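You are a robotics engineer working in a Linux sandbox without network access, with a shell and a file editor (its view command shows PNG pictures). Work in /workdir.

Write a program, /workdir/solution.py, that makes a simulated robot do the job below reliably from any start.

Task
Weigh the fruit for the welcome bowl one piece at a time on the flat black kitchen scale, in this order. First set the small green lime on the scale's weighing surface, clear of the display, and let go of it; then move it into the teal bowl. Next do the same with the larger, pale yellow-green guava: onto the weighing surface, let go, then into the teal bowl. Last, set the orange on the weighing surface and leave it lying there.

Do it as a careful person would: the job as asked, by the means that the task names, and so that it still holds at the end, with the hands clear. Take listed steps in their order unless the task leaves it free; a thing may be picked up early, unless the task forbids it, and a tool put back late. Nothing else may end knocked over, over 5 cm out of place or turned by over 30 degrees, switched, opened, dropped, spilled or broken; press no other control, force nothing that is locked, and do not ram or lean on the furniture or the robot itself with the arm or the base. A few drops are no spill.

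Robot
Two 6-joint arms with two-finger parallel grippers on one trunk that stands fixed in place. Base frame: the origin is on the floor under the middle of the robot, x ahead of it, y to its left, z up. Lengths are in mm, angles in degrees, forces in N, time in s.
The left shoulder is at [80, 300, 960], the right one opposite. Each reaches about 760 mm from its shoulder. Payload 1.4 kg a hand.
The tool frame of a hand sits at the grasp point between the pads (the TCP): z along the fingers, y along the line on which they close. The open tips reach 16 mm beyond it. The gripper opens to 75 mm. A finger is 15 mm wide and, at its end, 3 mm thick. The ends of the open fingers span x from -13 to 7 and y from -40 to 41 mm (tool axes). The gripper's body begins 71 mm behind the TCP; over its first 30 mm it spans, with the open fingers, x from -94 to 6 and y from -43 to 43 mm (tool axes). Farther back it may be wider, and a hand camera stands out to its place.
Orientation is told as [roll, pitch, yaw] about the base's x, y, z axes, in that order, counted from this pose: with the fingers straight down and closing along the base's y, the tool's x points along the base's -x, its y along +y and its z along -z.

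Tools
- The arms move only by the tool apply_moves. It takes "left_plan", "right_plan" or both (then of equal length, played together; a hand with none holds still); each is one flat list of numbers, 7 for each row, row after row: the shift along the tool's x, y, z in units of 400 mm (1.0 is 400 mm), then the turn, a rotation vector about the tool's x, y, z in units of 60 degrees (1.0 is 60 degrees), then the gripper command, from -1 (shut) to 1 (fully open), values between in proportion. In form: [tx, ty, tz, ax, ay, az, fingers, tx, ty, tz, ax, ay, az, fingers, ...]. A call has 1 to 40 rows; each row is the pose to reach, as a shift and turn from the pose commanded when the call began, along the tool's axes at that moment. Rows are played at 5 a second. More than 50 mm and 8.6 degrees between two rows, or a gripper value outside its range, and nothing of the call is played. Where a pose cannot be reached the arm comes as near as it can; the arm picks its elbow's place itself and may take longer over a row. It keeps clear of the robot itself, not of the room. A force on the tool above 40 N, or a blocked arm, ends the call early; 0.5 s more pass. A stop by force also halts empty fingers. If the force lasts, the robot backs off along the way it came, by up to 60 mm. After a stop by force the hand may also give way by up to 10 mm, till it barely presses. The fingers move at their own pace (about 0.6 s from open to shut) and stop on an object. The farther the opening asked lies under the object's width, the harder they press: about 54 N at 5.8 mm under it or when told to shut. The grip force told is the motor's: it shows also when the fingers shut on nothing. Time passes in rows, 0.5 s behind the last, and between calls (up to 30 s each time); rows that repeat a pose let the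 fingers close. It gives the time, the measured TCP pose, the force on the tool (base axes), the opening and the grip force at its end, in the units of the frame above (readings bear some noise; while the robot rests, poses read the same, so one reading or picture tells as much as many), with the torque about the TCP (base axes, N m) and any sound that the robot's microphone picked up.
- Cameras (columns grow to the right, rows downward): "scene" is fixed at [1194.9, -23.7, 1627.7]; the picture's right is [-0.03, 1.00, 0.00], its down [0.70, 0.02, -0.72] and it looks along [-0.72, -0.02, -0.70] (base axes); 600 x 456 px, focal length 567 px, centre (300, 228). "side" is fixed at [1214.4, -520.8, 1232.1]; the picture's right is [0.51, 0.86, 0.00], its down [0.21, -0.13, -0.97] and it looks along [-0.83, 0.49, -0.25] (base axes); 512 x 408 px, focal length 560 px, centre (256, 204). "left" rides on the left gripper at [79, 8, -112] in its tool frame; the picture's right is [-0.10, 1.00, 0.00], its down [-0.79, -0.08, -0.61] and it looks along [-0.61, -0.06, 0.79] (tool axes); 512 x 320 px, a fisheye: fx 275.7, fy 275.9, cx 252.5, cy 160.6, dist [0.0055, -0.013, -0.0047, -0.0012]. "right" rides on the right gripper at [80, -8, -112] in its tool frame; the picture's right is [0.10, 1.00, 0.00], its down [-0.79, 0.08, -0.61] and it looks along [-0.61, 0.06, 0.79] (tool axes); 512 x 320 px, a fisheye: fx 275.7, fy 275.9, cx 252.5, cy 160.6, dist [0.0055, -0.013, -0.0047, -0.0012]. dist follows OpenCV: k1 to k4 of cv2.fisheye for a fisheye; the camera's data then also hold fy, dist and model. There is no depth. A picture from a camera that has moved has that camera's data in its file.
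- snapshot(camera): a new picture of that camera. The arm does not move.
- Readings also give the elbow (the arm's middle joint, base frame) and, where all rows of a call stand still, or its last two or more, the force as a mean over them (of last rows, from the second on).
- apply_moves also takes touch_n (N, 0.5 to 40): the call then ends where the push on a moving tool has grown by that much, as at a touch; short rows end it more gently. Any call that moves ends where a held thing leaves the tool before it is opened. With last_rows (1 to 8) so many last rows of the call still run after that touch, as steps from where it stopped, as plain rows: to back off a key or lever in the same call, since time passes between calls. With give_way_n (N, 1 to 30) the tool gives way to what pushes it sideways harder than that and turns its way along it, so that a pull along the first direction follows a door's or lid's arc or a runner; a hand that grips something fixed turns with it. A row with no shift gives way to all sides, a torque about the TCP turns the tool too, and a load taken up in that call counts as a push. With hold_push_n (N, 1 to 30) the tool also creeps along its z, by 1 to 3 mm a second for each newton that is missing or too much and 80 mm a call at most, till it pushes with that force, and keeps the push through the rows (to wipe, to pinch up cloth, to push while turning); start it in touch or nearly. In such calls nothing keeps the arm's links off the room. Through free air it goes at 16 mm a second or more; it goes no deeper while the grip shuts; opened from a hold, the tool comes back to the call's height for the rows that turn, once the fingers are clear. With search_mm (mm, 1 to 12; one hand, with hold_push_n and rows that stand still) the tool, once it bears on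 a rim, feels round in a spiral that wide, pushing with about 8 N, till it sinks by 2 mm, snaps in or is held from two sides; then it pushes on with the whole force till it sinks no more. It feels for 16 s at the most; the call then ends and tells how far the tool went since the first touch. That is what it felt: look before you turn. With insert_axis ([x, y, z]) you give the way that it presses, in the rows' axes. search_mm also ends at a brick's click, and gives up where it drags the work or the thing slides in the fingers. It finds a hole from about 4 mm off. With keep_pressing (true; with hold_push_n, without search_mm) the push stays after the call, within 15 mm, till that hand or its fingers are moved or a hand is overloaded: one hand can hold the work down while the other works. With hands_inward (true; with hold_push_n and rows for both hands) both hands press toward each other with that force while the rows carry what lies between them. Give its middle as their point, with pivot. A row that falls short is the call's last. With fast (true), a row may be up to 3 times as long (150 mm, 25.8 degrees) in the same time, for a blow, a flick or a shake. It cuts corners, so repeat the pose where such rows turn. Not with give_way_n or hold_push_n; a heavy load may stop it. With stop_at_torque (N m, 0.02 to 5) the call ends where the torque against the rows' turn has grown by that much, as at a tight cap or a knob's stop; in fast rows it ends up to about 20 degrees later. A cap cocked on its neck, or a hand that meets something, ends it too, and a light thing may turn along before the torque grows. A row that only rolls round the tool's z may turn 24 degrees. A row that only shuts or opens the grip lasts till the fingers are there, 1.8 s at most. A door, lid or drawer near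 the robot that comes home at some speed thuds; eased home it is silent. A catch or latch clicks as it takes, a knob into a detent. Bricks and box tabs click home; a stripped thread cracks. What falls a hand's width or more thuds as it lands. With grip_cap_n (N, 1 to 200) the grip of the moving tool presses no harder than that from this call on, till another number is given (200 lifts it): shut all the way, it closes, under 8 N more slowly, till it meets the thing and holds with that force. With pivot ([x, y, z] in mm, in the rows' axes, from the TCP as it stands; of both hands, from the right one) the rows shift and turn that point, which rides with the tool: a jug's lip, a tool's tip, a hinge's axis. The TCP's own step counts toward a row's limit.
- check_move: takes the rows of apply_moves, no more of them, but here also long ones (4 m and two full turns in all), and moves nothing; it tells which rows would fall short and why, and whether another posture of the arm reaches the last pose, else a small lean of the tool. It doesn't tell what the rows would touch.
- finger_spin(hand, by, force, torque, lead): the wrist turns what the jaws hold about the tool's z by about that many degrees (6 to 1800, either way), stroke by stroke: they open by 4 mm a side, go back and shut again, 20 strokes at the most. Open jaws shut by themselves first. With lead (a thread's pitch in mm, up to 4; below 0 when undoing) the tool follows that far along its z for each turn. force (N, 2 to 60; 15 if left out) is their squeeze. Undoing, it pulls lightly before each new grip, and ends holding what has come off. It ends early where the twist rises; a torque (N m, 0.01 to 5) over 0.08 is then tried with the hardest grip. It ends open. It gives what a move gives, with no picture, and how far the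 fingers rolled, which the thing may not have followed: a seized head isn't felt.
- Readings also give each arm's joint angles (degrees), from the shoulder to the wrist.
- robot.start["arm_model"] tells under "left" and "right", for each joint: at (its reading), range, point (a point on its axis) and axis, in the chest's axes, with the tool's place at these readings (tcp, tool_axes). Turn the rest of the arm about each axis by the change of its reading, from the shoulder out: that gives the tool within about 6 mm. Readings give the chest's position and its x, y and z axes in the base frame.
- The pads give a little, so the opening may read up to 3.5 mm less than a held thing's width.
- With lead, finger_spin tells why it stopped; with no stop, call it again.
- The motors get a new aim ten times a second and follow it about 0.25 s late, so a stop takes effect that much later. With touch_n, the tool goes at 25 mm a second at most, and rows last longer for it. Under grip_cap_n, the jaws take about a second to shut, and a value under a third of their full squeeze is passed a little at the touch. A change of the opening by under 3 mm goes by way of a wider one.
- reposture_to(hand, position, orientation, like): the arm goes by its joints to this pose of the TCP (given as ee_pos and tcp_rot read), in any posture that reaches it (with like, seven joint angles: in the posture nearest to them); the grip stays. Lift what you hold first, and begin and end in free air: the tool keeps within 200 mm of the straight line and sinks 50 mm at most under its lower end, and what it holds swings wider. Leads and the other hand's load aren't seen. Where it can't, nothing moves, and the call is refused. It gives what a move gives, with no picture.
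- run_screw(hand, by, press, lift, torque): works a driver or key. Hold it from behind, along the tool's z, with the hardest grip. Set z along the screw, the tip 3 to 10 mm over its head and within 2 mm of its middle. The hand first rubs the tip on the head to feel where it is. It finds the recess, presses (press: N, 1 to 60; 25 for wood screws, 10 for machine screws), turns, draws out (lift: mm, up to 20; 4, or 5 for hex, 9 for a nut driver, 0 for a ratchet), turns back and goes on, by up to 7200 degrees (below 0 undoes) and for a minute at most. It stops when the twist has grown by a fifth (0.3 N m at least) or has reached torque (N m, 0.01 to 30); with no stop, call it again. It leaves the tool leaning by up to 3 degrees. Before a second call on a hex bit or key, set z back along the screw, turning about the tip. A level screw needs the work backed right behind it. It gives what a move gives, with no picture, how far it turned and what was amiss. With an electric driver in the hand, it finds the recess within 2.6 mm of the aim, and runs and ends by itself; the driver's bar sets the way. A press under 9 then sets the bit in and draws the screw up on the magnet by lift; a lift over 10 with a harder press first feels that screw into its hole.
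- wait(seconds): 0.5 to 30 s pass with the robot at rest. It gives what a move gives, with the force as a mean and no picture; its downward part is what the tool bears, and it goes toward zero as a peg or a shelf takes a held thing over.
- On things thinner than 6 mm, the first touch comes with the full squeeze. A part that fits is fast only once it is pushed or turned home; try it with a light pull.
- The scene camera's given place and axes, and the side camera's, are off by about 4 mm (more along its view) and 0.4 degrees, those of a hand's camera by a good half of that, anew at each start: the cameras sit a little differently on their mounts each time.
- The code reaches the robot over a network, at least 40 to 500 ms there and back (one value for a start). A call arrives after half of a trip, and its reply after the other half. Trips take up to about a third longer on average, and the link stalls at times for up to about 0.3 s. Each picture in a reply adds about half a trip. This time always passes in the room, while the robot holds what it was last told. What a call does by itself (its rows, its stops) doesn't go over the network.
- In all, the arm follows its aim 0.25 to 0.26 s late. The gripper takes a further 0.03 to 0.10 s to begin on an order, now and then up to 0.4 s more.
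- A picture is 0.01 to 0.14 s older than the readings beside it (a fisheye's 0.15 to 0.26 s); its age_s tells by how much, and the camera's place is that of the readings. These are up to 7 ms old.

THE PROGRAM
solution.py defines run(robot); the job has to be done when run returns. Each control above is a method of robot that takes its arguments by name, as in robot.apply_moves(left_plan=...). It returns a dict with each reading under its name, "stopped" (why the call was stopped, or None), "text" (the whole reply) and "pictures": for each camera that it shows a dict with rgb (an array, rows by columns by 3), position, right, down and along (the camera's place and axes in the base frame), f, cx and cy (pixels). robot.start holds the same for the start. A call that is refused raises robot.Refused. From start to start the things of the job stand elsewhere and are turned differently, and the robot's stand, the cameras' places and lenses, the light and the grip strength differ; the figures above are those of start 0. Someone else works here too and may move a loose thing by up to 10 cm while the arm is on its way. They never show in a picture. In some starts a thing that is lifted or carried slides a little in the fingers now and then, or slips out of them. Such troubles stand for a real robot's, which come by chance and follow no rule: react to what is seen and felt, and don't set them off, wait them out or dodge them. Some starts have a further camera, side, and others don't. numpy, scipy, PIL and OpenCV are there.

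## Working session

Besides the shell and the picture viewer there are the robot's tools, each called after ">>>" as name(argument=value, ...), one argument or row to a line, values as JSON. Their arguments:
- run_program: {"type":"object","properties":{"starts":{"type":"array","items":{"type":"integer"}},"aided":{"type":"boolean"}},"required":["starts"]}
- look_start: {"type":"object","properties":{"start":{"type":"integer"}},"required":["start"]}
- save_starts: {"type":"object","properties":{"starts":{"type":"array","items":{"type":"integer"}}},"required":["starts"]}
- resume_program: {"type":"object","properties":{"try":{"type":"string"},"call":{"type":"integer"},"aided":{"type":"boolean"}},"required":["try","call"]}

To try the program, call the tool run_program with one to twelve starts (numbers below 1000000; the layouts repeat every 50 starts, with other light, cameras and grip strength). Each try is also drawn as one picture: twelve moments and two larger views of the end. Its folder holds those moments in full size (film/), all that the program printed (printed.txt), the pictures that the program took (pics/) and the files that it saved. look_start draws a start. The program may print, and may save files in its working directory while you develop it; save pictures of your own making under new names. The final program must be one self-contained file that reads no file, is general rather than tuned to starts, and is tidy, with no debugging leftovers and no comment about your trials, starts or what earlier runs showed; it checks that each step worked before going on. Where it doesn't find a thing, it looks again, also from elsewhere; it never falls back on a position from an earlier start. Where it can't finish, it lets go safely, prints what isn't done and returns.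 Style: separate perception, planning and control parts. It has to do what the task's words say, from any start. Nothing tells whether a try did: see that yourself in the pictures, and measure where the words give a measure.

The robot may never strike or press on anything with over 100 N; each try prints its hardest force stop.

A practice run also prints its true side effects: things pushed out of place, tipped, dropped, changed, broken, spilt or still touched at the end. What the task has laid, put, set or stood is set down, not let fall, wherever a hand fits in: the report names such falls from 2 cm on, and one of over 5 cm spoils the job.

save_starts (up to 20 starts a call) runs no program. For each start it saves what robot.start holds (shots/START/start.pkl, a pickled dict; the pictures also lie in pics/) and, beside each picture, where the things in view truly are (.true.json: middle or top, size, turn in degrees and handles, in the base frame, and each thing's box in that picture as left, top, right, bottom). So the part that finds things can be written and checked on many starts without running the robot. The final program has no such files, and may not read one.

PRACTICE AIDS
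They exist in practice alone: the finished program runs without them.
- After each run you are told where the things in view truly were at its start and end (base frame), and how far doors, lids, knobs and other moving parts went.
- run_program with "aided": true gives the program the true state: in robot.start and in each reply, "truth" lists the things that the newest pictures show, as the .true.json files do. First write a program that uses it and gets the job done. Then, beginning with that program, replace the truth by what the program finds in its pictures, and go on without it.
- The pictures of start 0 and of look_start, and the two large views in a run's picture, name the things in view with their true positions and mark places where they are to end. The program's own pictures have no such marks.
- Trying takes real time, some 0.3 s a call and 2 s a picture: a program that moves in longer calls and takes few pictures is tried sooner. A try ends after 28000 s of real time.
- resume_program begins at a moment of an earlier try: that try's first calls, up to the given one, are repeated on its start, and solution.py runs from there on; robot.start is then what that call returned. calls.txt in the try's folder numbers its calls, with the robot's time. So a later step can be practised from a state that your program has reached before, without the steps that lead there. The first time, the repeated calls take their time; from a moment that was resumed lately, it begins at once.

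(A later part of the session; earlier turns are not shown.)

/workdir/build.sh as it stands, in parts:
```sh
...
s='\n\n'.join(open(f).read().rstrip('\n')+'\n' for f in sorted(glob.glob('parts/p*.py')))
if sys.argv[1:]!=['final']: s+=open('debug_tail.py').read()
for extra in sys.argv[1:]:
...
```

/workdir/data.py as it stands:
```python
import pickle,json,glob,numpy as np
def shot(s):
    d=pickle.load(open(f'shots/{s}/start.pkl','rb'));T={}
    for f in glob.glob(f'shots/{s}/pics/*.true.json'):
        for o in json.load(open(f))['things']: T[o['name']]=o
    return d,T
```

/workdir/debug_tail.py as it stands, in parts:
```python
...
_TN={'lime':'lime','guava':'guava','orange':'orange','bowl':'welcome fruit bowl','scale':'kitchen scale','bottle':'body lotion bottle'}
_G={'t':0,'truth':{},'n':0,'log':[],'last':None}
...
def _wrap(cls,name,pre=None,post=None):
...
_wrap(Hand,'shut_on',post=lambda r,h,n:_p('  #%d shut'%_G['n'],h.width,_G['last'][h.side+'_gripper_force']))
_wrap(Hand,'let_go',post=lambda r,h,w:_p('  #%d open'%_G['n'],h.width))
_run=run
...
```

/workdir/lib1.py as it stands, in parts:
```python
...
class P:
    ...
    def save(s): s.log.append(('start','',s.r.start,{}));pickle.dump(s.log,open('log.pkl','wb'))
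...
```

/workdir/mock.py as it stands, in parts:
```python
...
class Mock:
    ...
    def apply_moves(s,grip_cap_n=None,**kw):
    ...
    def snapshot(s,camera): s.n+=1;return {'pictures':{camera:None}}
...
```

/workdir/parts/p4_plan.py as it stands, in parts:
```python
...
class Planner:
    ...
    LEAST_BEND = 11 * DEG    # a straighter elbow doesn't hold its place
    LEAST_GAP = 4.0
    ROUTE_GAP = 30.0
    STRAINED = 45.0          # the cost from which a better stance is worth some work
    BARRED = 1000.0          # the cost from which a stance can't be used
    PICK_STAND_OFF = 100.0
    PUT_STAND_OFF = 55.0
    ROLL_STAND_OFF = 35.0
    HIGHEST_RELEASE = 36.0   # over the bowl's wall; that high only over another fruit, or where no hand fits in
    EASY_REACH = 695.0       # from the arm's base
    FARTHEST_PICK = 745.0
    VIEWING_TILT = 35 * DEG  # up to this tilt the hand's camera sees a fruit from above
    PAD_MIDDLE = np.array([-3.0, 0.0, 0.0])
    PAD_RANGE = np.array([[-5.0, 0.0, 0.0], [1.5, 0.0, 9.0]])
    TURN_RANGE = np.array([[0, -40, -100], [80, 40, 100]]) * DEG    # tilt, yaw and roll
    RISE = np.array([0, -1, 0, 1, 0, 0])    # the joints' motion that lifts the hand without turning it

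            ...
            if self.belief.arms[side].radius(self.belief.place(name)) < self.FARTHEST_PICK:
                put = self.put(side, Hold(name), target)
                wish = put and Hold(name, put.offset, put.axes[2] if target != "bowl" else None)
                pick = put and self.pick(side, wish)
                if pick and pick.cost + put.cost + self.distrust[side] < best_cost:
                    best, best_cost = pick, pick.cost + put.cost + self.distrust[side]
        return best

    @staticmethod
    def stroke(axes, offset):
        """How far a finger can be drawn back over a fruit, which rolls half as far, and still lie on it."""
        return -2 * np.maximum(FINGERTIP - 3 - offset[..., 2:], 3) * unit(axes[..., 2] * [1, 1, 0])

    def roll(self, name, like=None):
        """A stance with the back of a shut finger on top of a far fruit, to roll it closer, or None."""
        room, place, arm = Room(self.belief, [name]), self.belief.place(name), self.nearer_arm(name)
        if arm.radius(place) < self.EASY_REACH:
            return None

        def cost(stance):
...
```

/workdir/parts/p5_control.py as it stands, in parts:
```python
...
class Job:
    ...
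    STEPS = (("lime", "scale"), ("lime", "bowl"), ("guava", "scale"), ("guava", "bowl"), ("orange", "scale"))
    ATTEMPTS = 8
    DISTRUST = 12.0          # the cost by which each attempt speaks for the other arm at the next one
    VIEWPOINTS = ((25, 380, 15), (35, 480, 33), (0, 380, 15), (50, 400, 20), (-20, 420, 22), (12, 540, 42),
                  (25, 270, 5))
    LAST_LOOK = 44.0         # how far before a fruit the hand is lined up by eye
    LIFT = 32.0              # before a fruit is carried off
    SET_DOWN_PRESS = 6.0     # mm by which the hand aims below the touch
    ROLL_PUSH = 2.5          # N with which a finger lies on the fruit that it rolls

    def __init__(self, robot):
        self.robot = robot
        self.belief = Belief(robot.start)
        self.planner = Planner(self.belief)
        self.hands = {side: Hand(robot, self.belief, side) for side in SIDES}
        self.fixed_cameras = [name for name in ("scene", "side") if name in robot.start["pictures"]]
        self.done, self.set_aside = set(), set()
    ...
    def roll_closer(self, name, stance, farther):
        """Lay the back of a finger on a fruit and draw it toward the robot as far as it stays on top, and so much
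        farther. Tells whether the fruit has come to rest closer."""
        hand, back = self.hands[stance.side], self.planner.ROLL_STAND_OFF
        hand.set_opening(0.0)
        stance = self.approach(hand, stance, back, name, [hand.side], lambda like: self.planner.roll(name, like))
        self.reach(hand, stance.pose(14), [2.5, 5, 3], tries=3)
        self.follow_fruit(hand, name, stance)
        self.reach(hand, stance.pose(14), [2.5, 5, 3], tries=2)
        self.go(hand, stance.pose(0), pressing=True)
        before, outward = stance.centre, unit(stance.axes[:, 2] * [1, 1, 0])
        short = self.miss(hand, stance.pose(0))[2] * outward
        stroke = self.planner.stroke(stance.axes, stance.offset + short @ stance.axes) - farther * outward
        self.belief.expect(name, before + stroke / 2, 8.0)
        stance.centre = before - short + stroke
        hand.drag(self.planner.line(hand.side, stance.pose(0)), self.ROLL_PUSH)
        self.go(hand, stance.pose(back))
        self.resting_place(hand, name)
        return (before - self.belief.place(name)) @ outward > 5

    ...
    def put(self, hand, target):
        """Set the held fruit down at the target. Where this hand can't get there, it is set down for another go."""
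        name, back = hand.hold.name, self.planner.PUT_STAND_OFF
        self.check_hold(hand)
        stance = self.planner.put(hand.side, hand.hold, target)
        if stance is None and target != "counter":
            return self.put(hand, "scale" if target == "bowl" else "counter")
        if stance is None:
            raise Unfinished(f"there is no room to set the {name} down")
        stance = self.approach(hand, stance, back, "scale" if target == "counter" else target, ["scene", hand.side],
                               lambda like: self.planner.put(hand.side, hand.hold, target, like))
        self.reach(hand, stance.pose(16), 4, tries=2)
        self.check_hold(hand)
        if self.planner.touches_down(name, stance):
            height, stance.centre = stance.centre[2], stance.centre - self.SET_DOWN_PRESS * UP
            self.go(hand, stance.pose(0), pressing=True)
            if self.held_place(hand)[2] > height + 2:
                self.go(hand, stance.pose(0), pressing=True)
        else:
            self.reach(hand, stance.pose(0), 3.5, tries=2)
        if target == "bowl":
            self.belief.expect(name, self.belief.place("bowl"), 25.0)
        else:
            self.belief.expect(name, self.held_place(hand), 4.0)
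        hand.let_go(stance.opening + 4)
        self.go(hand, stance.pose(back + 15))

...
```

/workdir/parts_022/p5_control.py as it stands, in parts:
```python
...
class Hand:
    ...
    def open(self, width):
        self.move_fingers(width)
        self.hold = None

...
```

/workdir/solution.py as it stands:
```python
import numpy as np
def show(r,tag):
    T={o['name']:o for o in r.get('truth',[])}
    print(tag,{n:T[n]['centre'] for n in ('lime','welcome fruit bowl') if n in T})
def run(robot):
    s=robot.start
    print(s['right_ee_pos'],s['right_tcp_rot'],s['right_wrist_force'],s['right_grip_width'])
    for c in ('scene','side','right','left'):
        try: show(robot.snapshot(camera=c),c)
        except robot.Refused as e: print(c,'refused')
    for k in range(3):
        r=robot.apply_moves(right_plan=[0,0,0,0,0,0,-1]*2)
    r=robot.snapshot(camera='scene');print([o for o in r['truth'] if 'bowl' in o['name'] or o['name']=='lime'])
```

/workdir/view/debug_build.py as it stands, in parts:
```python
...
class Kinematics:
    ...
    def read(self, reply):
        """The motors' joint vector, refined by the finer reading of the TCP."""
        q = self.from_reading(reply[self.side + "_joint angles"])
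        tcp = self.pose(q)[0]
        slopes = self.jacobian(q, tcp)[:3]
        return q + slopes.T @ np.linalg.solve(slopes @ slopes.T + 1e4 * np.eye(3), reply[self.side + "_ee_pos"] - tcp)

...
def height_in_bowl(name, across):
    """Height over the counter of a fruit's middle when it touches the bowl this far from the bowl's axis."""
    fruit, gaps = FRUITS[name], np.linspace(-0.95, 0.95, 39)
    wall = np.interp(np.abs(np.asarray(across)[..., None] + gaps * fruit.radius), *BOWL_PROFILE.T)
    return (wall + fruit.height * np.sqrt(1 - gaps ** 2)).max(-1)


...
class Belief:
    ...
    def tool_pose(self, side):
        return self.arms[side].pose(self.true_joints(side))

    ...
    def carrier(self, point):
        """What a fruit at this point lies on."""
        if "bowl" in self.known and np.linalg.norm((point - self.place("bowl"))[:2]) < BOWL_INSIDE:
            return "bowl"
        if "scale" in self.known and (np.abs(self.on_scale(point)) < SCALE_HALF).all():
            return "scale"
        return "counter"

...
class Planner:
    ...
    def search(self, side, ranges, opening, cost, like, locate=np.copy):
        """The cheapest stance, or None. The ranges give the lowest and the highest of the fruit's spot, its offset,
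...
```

View /workdir/view/a.png

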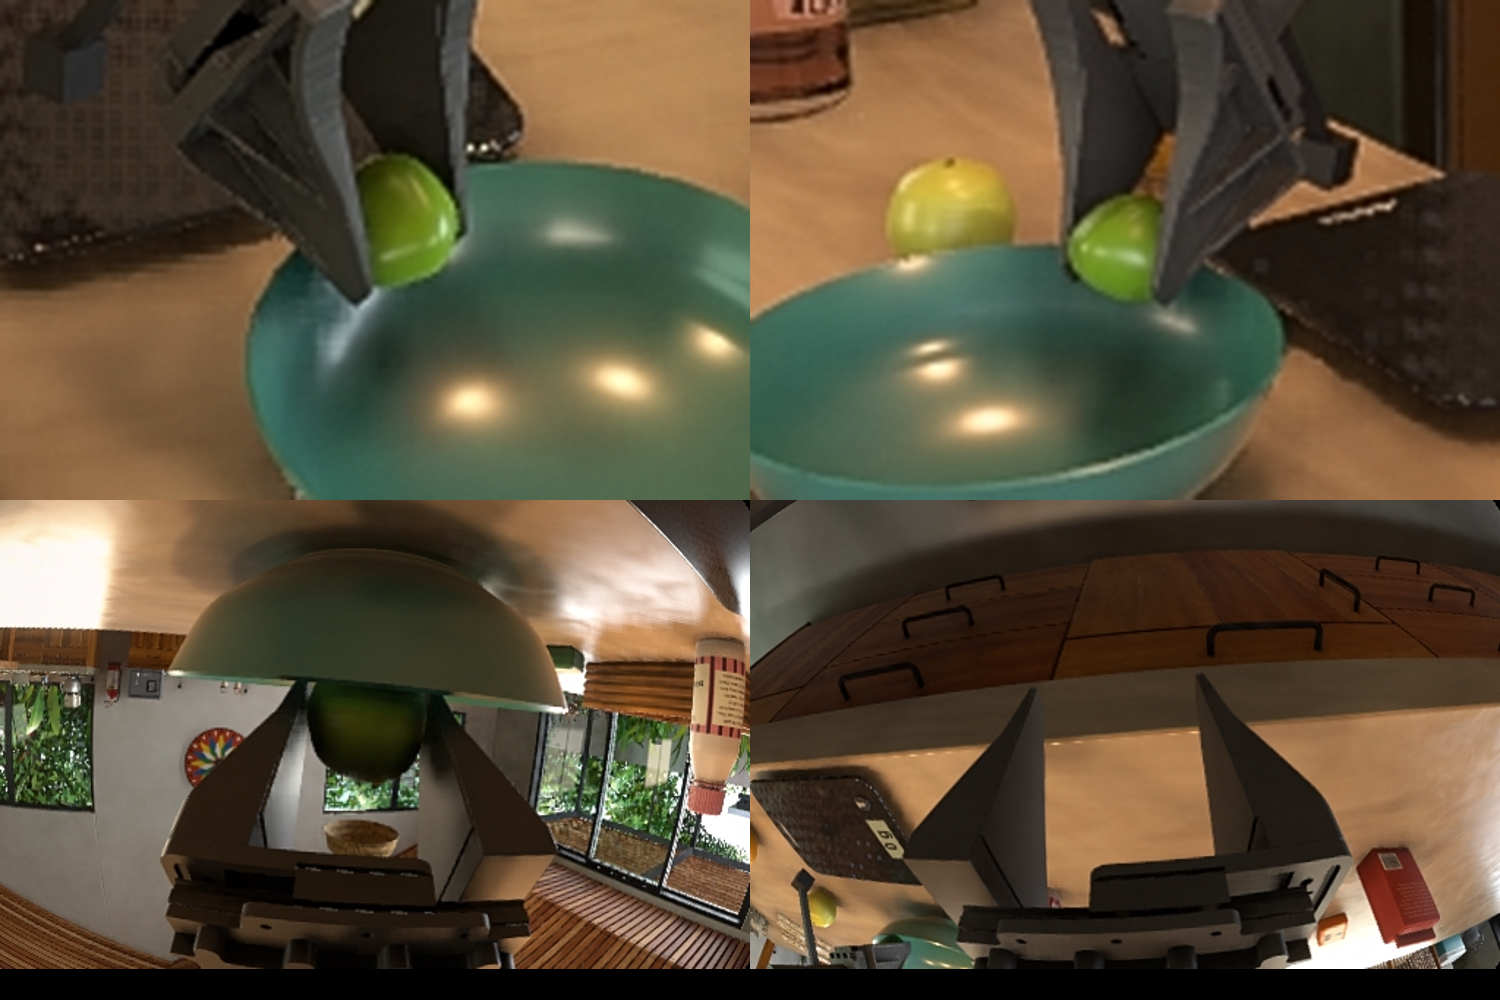

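```bash
cd /workdir && cp view/debug_build.py solution.py && cat > presses.py <<'P'
import glob,re,sys
for pre in sys.argv[1:]:
  for d in sorted(glob.glob('runs/'+pre+'*')):
    try: L=open(d+'/log.txt').read().split('\n')
    except: continue
    out=[];cur=None;name=None
    for l in L:
        if 'TRANSFER' in l: name=l.split()[3]
        if '== put' in l: cur=[name[0]+'>'+l.split()[3][0]]
        elif cur and 'PRESS' in l: cur.append('%.0f'%float(re.search(r'miss \[(.*?)\]',l).group(1).split()[2]))
        elif cur and ' open ' in l: out.append(' '.join(cur).ljust(12));cur=None
    print(d[5:].ljust(16),'|'.join(out))
P
python3 presses.py 032 028 025; grep -l "let fall" runs/*/*.txt | head
```

```text
032_start1046    l>s -7      |l>b -7      |o>c -6      |o>s -7      |g>b -4      |o>s -8      
032_start11031   l>s -8 -8   |l>b -8      |o>c -6      |o>s -7      |g>b -7      |o>s -8 -8   
032_start12098   l>s -7      |l>b -12 -11 |g>s -4      |g>b -7      |o>s -8 -8   
032_start4057    l>s -8 -8   |l>b -4      |g>s -9 -9   |g>b -6      |o>s -8 -8   
032_start46      l>s -8      |l>b -5      |o>c -7      |o>s -7      |g>b -5      |o>s -8 -7   
032_start48      l>s -8 -7   |l>b -13 -11 |g>s -5      |g>b -5      |o>s -7      
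032_start5009    l>s -8      |l>b -8 -6   |o>c -6      |o>s -9 -8   |g>b -8 -5   |o>s -7      
032_start6010    l>s -6      |l>b -6      |o>c -4      |o>s -6      |g>b -3      |o>s -12 -12 
032_start70096   l>s -7      |l>b -5      |o>c -7      |o>s -7      |g>b -5      |o>s -7      
032_start7072    l>s -8      |l>b -7      |o>c -6      |o>s -7      |g>b -7      |o>s -8 -7   
032_start8024    l>s -9 -7   |l>b -8 -6   |g>s -7      |g>b -4      |o>s -6      
032_start9027    l>s -9 -9   |l>b -6      |o>c -4      |o>s -7      |g>b -2      |o>s -7      
028_start154244  l>s -4      |l>b -3      |g>s -8      |g>b -3      |o>s -6      
028_start20402   l>s -8      |l>b -7      |g>s -10 -10 |g>b -6      |o>s -8      
028_start268807  l>s -10 -9  |l>b -7      |g>s -10 -9  |g>b -12 -9  |o>s -9 -9   
028_start31653   l>s -7      |l>b -9 -8   |g>s -9 -9   |g>b -10 -8  |o>s -9 -8   
028_start333025  l>s -8      |l>b -9 -7   |g>s -6      |g>b -8      |o>s -7      
028_start390027  l>s -10 -9  |l>b -6      |o>c -6      |o>s -6      |g>b -7      |o>s -6      
028_start444435  l>s -8      |l>b -9 -8   |g>s -4      |g>b -9 -6   |o>s -6      
028_start572319  l>s -8 -8   |l>b -1      |g>s -7      |g>b -7      |o>s -7      
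028_start699933  l>s -4      |l>b -7      |g>s -6      |g>b -7      |o>s -6      
028_start731114  l>s -8      |l>b -6      |g>s -7      |g>b -6      |o>s -8 -7   
028_start87743   l>s -7      |l>b -10 -5  |g>s -7      |g>b -10 -7  |o>s -6      
028_start999986  l>s -5      |l>b -7      |g>s -5      |g>b -7      |o>s -7      
025_start128802  l>s -7      |l>b -6      |g>s -7      |g>b -3      |o>s -9 -8   
025_start130     l>s -6      |l>b -4      |g>s -8 -8   |g>b -3      |o>s -7      
025_start240116  l>s -7      |l>b -5      |g>s -7      |g>b 0       |o>s -6      
025_start333025  l>s -10 -10 |l>b -9 -6   |g>s         |g>s -5      |g>b -8      |o>s -6      
025_start417738  l>s -6      |l>b -3      |g>s -5      |g>b -5      |o>s -7      
025_start505510  l>s -8 -8   |l>b -4      |o>c -6      |o>s -8 -8   |g>b -6      |o>s -9 -9   
025_start612231  l>s -8 -7   |l>b -9 -5   |o>c -7      |o>s -8      |g>b -7      |o>s -8      
025_start71339   l>s -6      |l>b -8      |g>s -7      |g>b -7      |o>s -9 -8   
025_start777704  l>s -8 -8   |l>b -11 -8  |g>s -8 -8   |g>b -10 -7  |o>s -6      
025_start845612  l>s -8 -8   |l>b -10 -8  |g>s -14 -13 |g>b -9 -6   |o>s -6      
025_start950021  l>s -9 -8   |l>b -6      |g>s -5      |g>b -1      |o>s -6      
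025_start99      l>s -6      |l>b -7      |g>s -7      |g>b -8      |o>s -8 -7   
```

```bash
cd /workdir && awk '/TRANSFER lime bowl/{f=1} /TRANSFER guava/{f=0} f' runs/032_start46/log.txt | sed 's/  */ /g' | cut -c1-150 | tail -14; cat > solution.py <<'P'
import numpy as np
from scipy.spatial.transform import Rotation
def show(r,tag):
    T={o['name']:o for o in r.get('truth',[])}
    print(tag,{n:(T[n]['centre'],T[n]['size']) for n in ('lime','welcome fruit bowl') if n in T})
def run(robot):
    s=robot.start
    side='right' if s['right_grip_width']<60 else 'left'
    print(s[side+'_ee_pos'],s[side+'_tcp_rot'],s[side+'_wrist_force'],s[side+'_grip_width'])
    for c in ('scene','side',side):
        try: show(robot.snapshot(camera=c),c)
        except robot.Refused as e: print(c,'refused')
    ax=Rotation.from_euler('xyz',s[side+'_tcp_rot'],degrees=True).as_matrix()@np.diag([-1,1,-1.])
    d=(np.array([0,0,-5.])@ax/400).tolist()
    for k in range(4):
        r=robot.apply_moves(**{side+'_plan':(d+[0,0,0,-1])*2})
        print(r[side+'_ee_pos'],r[side+'_wrist_force']);show(robot.snapshot(camera='scene'),k)
P
```

```text
 105.3 stance right at [652.3 -30. 935.7] tilt49 yaw-2 roll8 bend26 off[-0.3 0. 4. ] way[-0.4 -0.2 0.9] c44
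 110.3 #44 moved 122 miss [-2.3 0.1 -3.3] lag [ 0.1 0.1 -0.6 1.1 0.2 -0.3] w42.0 
 110.3 #45 look scene scale*[7,-4] bowl*[6,-3] bottle*[6,-4] guava*[6,-3,0] orange[7,-3,1]
 110.3 #46 look right scale[7,-3] bowl*[6,-3] bottle[6,-4] guava*[6,-3,0] orange[6,-3,1]
 110.3 STANCE right at [652.6 -31.2 935.6] tilt49 yaw-3 roll7 bend25 off[-0.3 0. 4. ] way[-0.4 -0.2 0.9] c44
 116.7 #47 moved 40 miss [ 0.6 0.5 -5.2] lag [ 0.3 -1.2 0.9 0.3 0.6 0.2] w42.0 
 118.3 #48 moved 5 miss [-1.9 -0.3 -2.4] lag [ 0.3 -1.2 1.1 -0.7 0.6 0.2] w42.0 
 118.3 #48 reached, miss [3. 0.1 0.2] F [4.5, 2.4, 2.1] w 42.0
 120.5 #49 moved 23 miss [-3.8 -1.6 -4.8] lag [ 0. -1.1 0.3 -0.5 0.3 0.2] w42.0 PRESS
 122.4 #50 open 51.2
 125.2 #51 moved 68 miss [3.8 1.9 4.2] lag [ 0.1 1.1 0.5 -0.3 -0.1 0.2] w51.2 
 127.2 find lime
 127.2 #53 look scene scale*[7,-3] bowl*[6,-3] bottle*[6,-4] lime*[6,-7,-4] guava*[6,-3,0] orange[6,-3,1]
 127.2 rests on bowl [706.1 -9. 898.1]
```

>>> resume_program(
  try="032_start46",
  call=49,
  aided=true,
)

```text
start 46: the program ran to its end; ended at 128 s after 11 calls; force stops 0; side effects: gift lime is still touched; gift bowl is still touched; picture: runs/034_start46/film.png
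truly, at the start (base frame, mm): lime middle [540.0, 169.0, 893.0], turned 8.0 degrees; kitchen scale pan top [521.0, -38.0, 893.0], turned 180.0 degrees; welcome fruit bowl middle [721.0, -20.0, 906.0], turned -10.0 degrees; guava middle [828.0, -216.0, 904.0], turned -161.0 degrees; orange middle [506.0, -290.0, 909.0], turned 89.0 degrees; kitchen scale tare button middle [466.0, 66.0, 894.0], slid to -0.0 (shut 0.0, open 2.0); body lotion bottle middle [620.0, 180.0, 930.0], turned 75.0 degrees; kitchen scale middle [521.0, -20.0, 884.0], turned 180.0 degrees; rose wine bottle middle [648.0, -522.0, 1036.0], turned 122.0 degrees; gift basket middle [721.0, 400.0, 897.0], turned 94.0 degrees
truly, at the end (base frame, mm): lime middle [656.0, -24.0, 926.0], turned -24.0 degrees; kitchen scale pan top [521.0, -38.0, 893.0], turned -180.0 degrees; welcome fruit bowl middle [721.0, -20.0, 906.0], turned -10.0 degrees; guava middle [828.0, -216.0, 904.0], turned -161.0 degrees; orange middle [506.0, -290.0, 909.0], turned 89.0 degrees; kitchen scale middle [521.0, -20.0, 884.0], turned -180.0 degrees; body lotion bottle middle [620.0, 180.0, 930.0], turned 75.0 degrees; kitchen scale tare button middle [466.0, 66.0, 894.0], slid to -0.0 (shut 0.0, open 2.0); wrapped aloe gift soap middle [816.0, 220.0, 885.0], turned 160.0 degrees; gadget top drawer middle [651.0, -54.0, 590.0], slid to 0.0 (shut 0.0, open 425.0); gift basket middle [721.0, 400.0, 897.0], turned 94.0 degrees
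truly, parts that move: kitchen scale tare button slides from 0 (shut) to 2 (open) mm: -0 at the start, -0 to -0 on the way, -0 at the end; gadget top drawer slides from 0 (shut) to 425 (open) mm: 0 at the start, 0 to 0 on the way, 0 at the end; bowl drawer slides from 0 (shut) to 425 (open) mm: 0 at the start, 0 to 0 on the way, 0 at the end
[651.0, -31.4, 932.1] [11.7, -48.4, 13.0] [-2.6, -0.2, 0.5] 41.9
scene {'lime': ([649.0, -27.0, 936.0], [48.0, 46.0, 44.0]), 'welcome fruit bowl': ([721.0, -20.0, 906.0], [210.0, 200.0, 62.0])}
side {'lime': ([649.0, -27.0, 936.0], [48.0, 46.0, 44.0]), 'welcome fruit bowl': ([721.0, -20.0, 906.0], [210.0, 200.0, 62.0])}
right {'lime': ([649.0, -27.0, 936.0], [48.0, 46.0, 44.0]), 'welcome fruit bowl': ([721.0, -20.0, 906.0], [210.0, 200.0, 62.0])}
[652.8, -30.7, 927.4] [1.7, 0.2, 1.9]
0 {'lime': ([651.0, -26.0, 932.0], [48.0, 46.0, 44.0]), 'welcome fruit bowl': ([721.0, -20.0, 906.0], [210.0, 200.0, 62.0])}
[654.8, -29.7, 923.5] [3.7, 0.8, 1.3]
1 {'lime': ([653.0, -25.0, 928.0], [48.0, 46.0, 44.0]), 'welcome fruit bowl': ([721.0, -20.0, 906.0], [210.0, 200.0, 62.0])}
[656.9, -29.4, 921.9] [2.9, 1.9, 1.5]
2 {'lime': ([655.0, -24.0, 926.0], [48.0, 46.0, 44.0]), 'welcome fruit bowl': ([721.0, -20.0, 906.0], [210.0, 200.0, 62.0])}
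[658.3, -28.7, 921.4] [4.7, 3.3, 3.3]
3 {'lime': ([656.0, -24.0, 926.0], [48.0, 46.0, 44.0]), 'welcome fruit bowl': ([721.0, -20.0, 906.0], [210.0, 200.0, 62.0])}
```

```bash
cd /workdir && cat > near.py <<'P'
from PIL import Image
import glob,json,sys,numpy as np
run=sys.argv[1];p=np.array(list(map(float,sys.argv[2:5])))
fs=sorted(glob.glob('runs/%s/pics/*.png'%run))
out=Image.new('RGB',(1500,1000))
def around(f,half,pos):
    j=json.load(open(f[:-4]+'.json'));d=p-j['position']
    u=j['cx']+j['f']*(d@j['right'])/(d@j['along']);v=j['cy']+j['f']*(d@j['down'])/(d@j['along'])
    out.paste(Image.open(f).crop((int(u-half*1.5),int(v-half),int(u+half*1.5),int(v+half))).resize((750,500),Image.LANCZOS),pos)
sc=[f for f in fs if 'scene' in f];sd=[f for f in fs if 'side' in f];h=[f for f in fs if 'right' in f or 'left' in f]
around(sc[0],40,(0,0));around(sc[-1],40,(750,500))
if sd: around(sd[0],40,(750,0))
out.paste(Image.open(h[0]).crop((106,20,406,220)).resize((750,500),Image.LANCZOS),(0,500))
out.save('view/a.png')
P
python3 near.py 034_start46 650 -28 935
```

```text
(no output)
```

View /workdir/view/a.png

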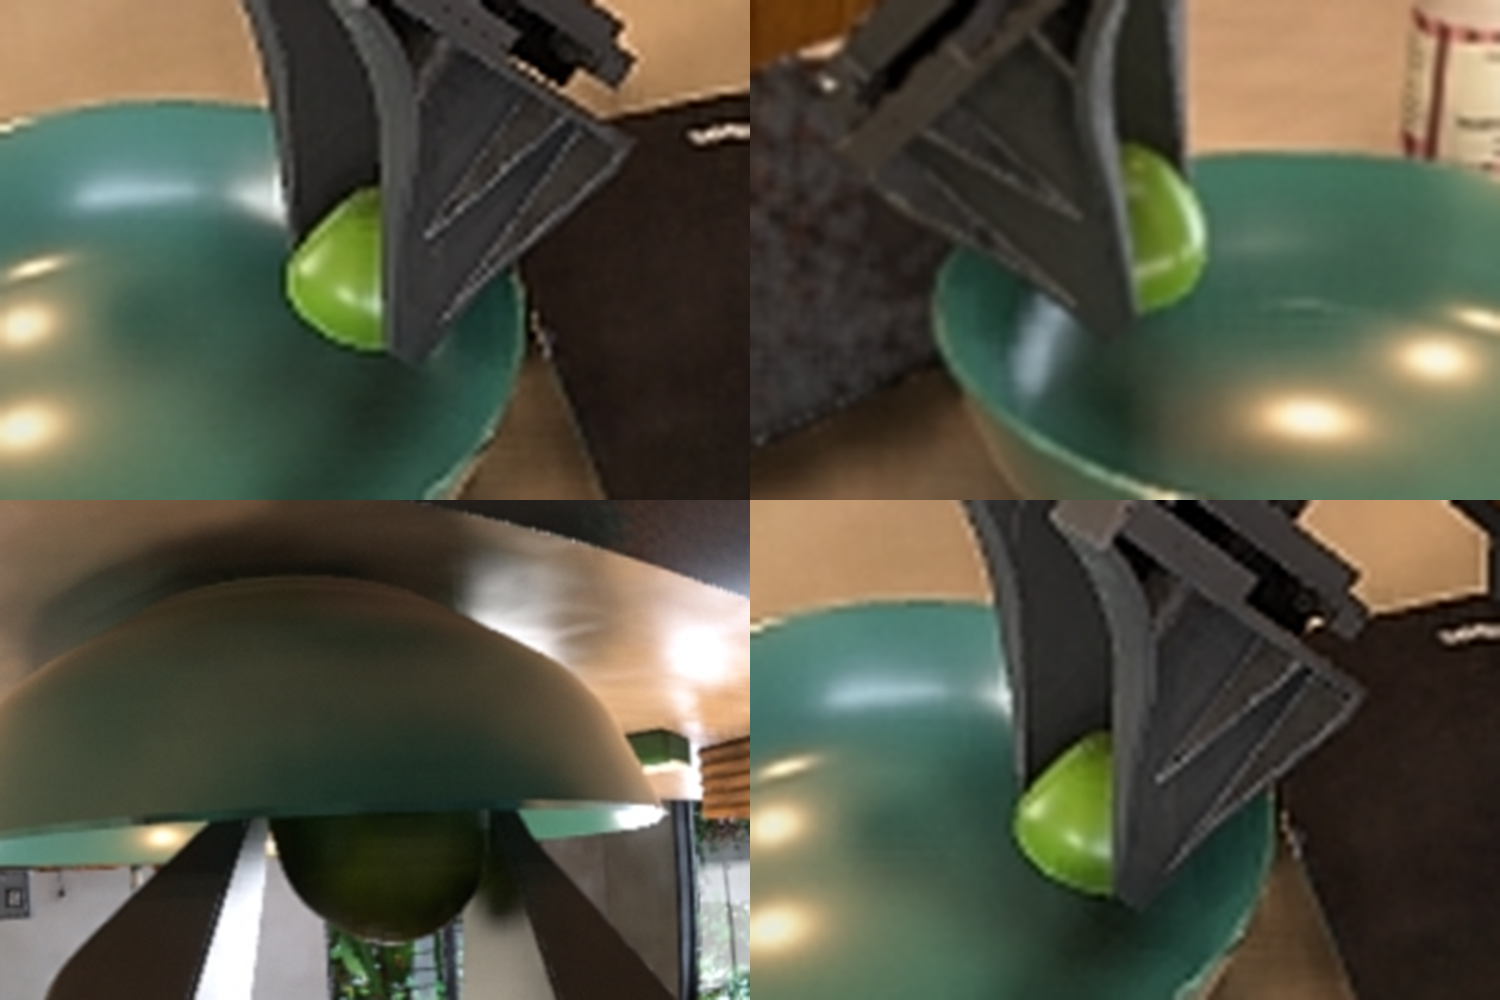

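```bash
cd /workdir && python3 - <<'P'
s=open('parts/p5_control.py').read()
def rep(a,b):
    global s
    assert s.count(a)==1,(s.count(a),a)
    s=s.replace(a,b)
rep('''            height, stance.centre = stance.centre[2], stance.centre - self.SET_DOWN_PRESS * UP
''','''            height = stance.centre[2]
            if target == "bowl":
                height -= self.SLIDE * (height - COUNTER_Z - height_in_bowl(name, 0.0))
            stance.centre = np.r_[stance.centre[:2], height - self.SET_DOWN_PRESS]
''')
rep('''    ROLL_PUSH =''','''    SLIDE = 0.3              # the share of the way down the bowl's wall that a fruit is guided before it is let go
    ROLL_PUSH =''')
rep('''draw it toward the robot as far as it stays on top, and so much
        farther. Tells''','''draw it toward the robot, by so much farther than a usual stroke.
        Tells''')
open('parts/p5_control.py','w').write(s)
s=open('parts/p4_plan.py').read()
rep('''    @staticmethod
    def stroke(axes, offset):
        """How far a finger can be drawn back over a fruit, which rolls half as far, and still lie on it."""
        return -2 * np.maximum(FINGERTIP - 3 - offset[..., 2:], 3) * unit''','''    def stroke(self, axes, offset):
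        """The way of a finger that is drawn back over a fruit, which rolls half as far, till its tip is on top."""
        return -2 * np.maximum(FINGERTIP - 3 - offset[..., 2:], self.LEAST_ROLL) * unit''')
rep('''    HIGHEST_RELEASE =''','''    LEAST_ROLL = 14.0        # a fruit that is rolled less rocks back
    HIGHEST_RELEASE =''')
open('parts/p4_plan.py','w').write(s)
d=open('debug_tail.py').read()
if 'release' not in d:
    d=d.replace("_wrap(Hand,'let_go',post","""def _rel(h,w):
    if h.hold and h.belief.carrier(h.belief.tool_pose(h.side)[0])=='bowl':
        h.robot.snapshot(camera='scene');T=_G['truth']
        if h.hold.name in T and _TN['bowl'] in T:
            c=np.array(T[h.hold.name]['centre']);print('release',h.hold.name,'R%.0f z%.0f'%(np.linalg.norm((c-T[_TN['bowl']]['centre'])[:2]),c[2]),'bowl tilt',T[_TN['bowl']].get('tilt'))
_wrap(Hand,'let_go',pre=_rel,post""")
open('debug_tail.py','w').write(d)
P
./build.sh; awk 'length>120' parts/*.py; python3 mock.py 7 2>&1 | tail -5
```

```text
1776 lines
    stance = self.plan_pick(name, target)
  File "/workdir/parts/p5_control.py", line 310, in plan_pick
    farther = 0.0 if self.roll_closer(name, rolling, farther) else min(farther + 8, 24.0)
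                     ~~~~~~~~~~~~~~~~^^^^^^^^^^^^^^^^^^^^^^^^
TypeError: roll() takes 3 positional arguments but 4 were given
```

```bash
cd /workdir && grep -n "def roll" -A6 mock.py; sed -i 's/def roll(\([a-z]*\),\([a-z]*\),\([a-z]*\)):/def roll(\1,\2,\3,farther=0):/' mock.py; grep -n "def roll" mock.py; timeout 500 python3 mock.py 7 2>&1 | tail -5
```

```text
62:def roll(j,n,st): a=j.robot.P[n].copy();_r(j,n,st);j.robot.ev.append('roll %.0f'%np.linalg.norm(a-j.robot.P[n]))
63-Job.roll_closer=roll
64-if __name__=='__main__':
65-    for a in sys.argv[1:]:
66-        m=Mock(*map(int,a.split(':')));t=time.time();run(m);print(a,'%.0fs'%(time.time()-t),m.n,'; '.join(m.ev),'\n   ',m.low,flush=True)
62:def roll(j,n,st,farther=0): a=j.robot.P[n].copy();_r(j,n,st);j.robot.ev.append('roll %.0f'%np.linalg.norm(a-j.robot.P[n]))
                     ~~~~~~~~~~~~~~~~^^^^^^^^^^^^^^^^^^^^^^^^
  File "/workdir/mock.py", line 62, in roll
    def roll(j,n,st,farther=0): a=j.robot.P[n].copy();_r(j,n,st);j.robot.ev.append('roll %.0f'%np.linalg.norm(a-j.robot.P[n]))
                                                      ~~^^^^^^^^
TypeError: Job.roll_closer() missing 1 required positional argument: 'farther'
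```

```bash
cd /workdir && sed -i 's/_r(j,n,st);j.robot.ev.append(\(.*\))$/r=_r(j,n,st,farther);j.robot.ev.append(\1);return r/' mock.py && timeout 500 python3 mock.py 7 2>&1 | tail -5
```

```text
Done: the lime and the guava are weighed and in the bowl, and the orange lies on the scale.
7 26s 168 l put lime scale fall-6; l put lime bowl fall22; roll 14; roll 23; roll 23; roll 23; r put guava scale fall-6; l put guava bowl fall15; r put orange scale fall-6 
    {26: (1, 'surf', [4, -22, 13]), 27: (1, 'surf', [4, -31, 13]), 46: (-4, 'bowl', [4, 24, -14]), 47: (-4, 'bowl', [4, 30, -14]), 48: (-4, 'bowl', [4, 30, -14]), 58: (-9, 'surf', [-8, -30, -86]), 59: (-9, 'surf', [-8, -30, -86]), 60: (-1, 'surf', [-8, -30, -86]), 71: (-7, 'surf', [-8, -30, -86]), 72: (-7, 'surf', [-8, -30, -86]), 73: (1, 'surf', [-8, -30, -86]), 138: (-6, 'bowl', [4, 34, -28]), 139: (-6, 'bowl', [4, 39, -28]), 140: (-4, 'bowl', [4, 39, -28])}
```

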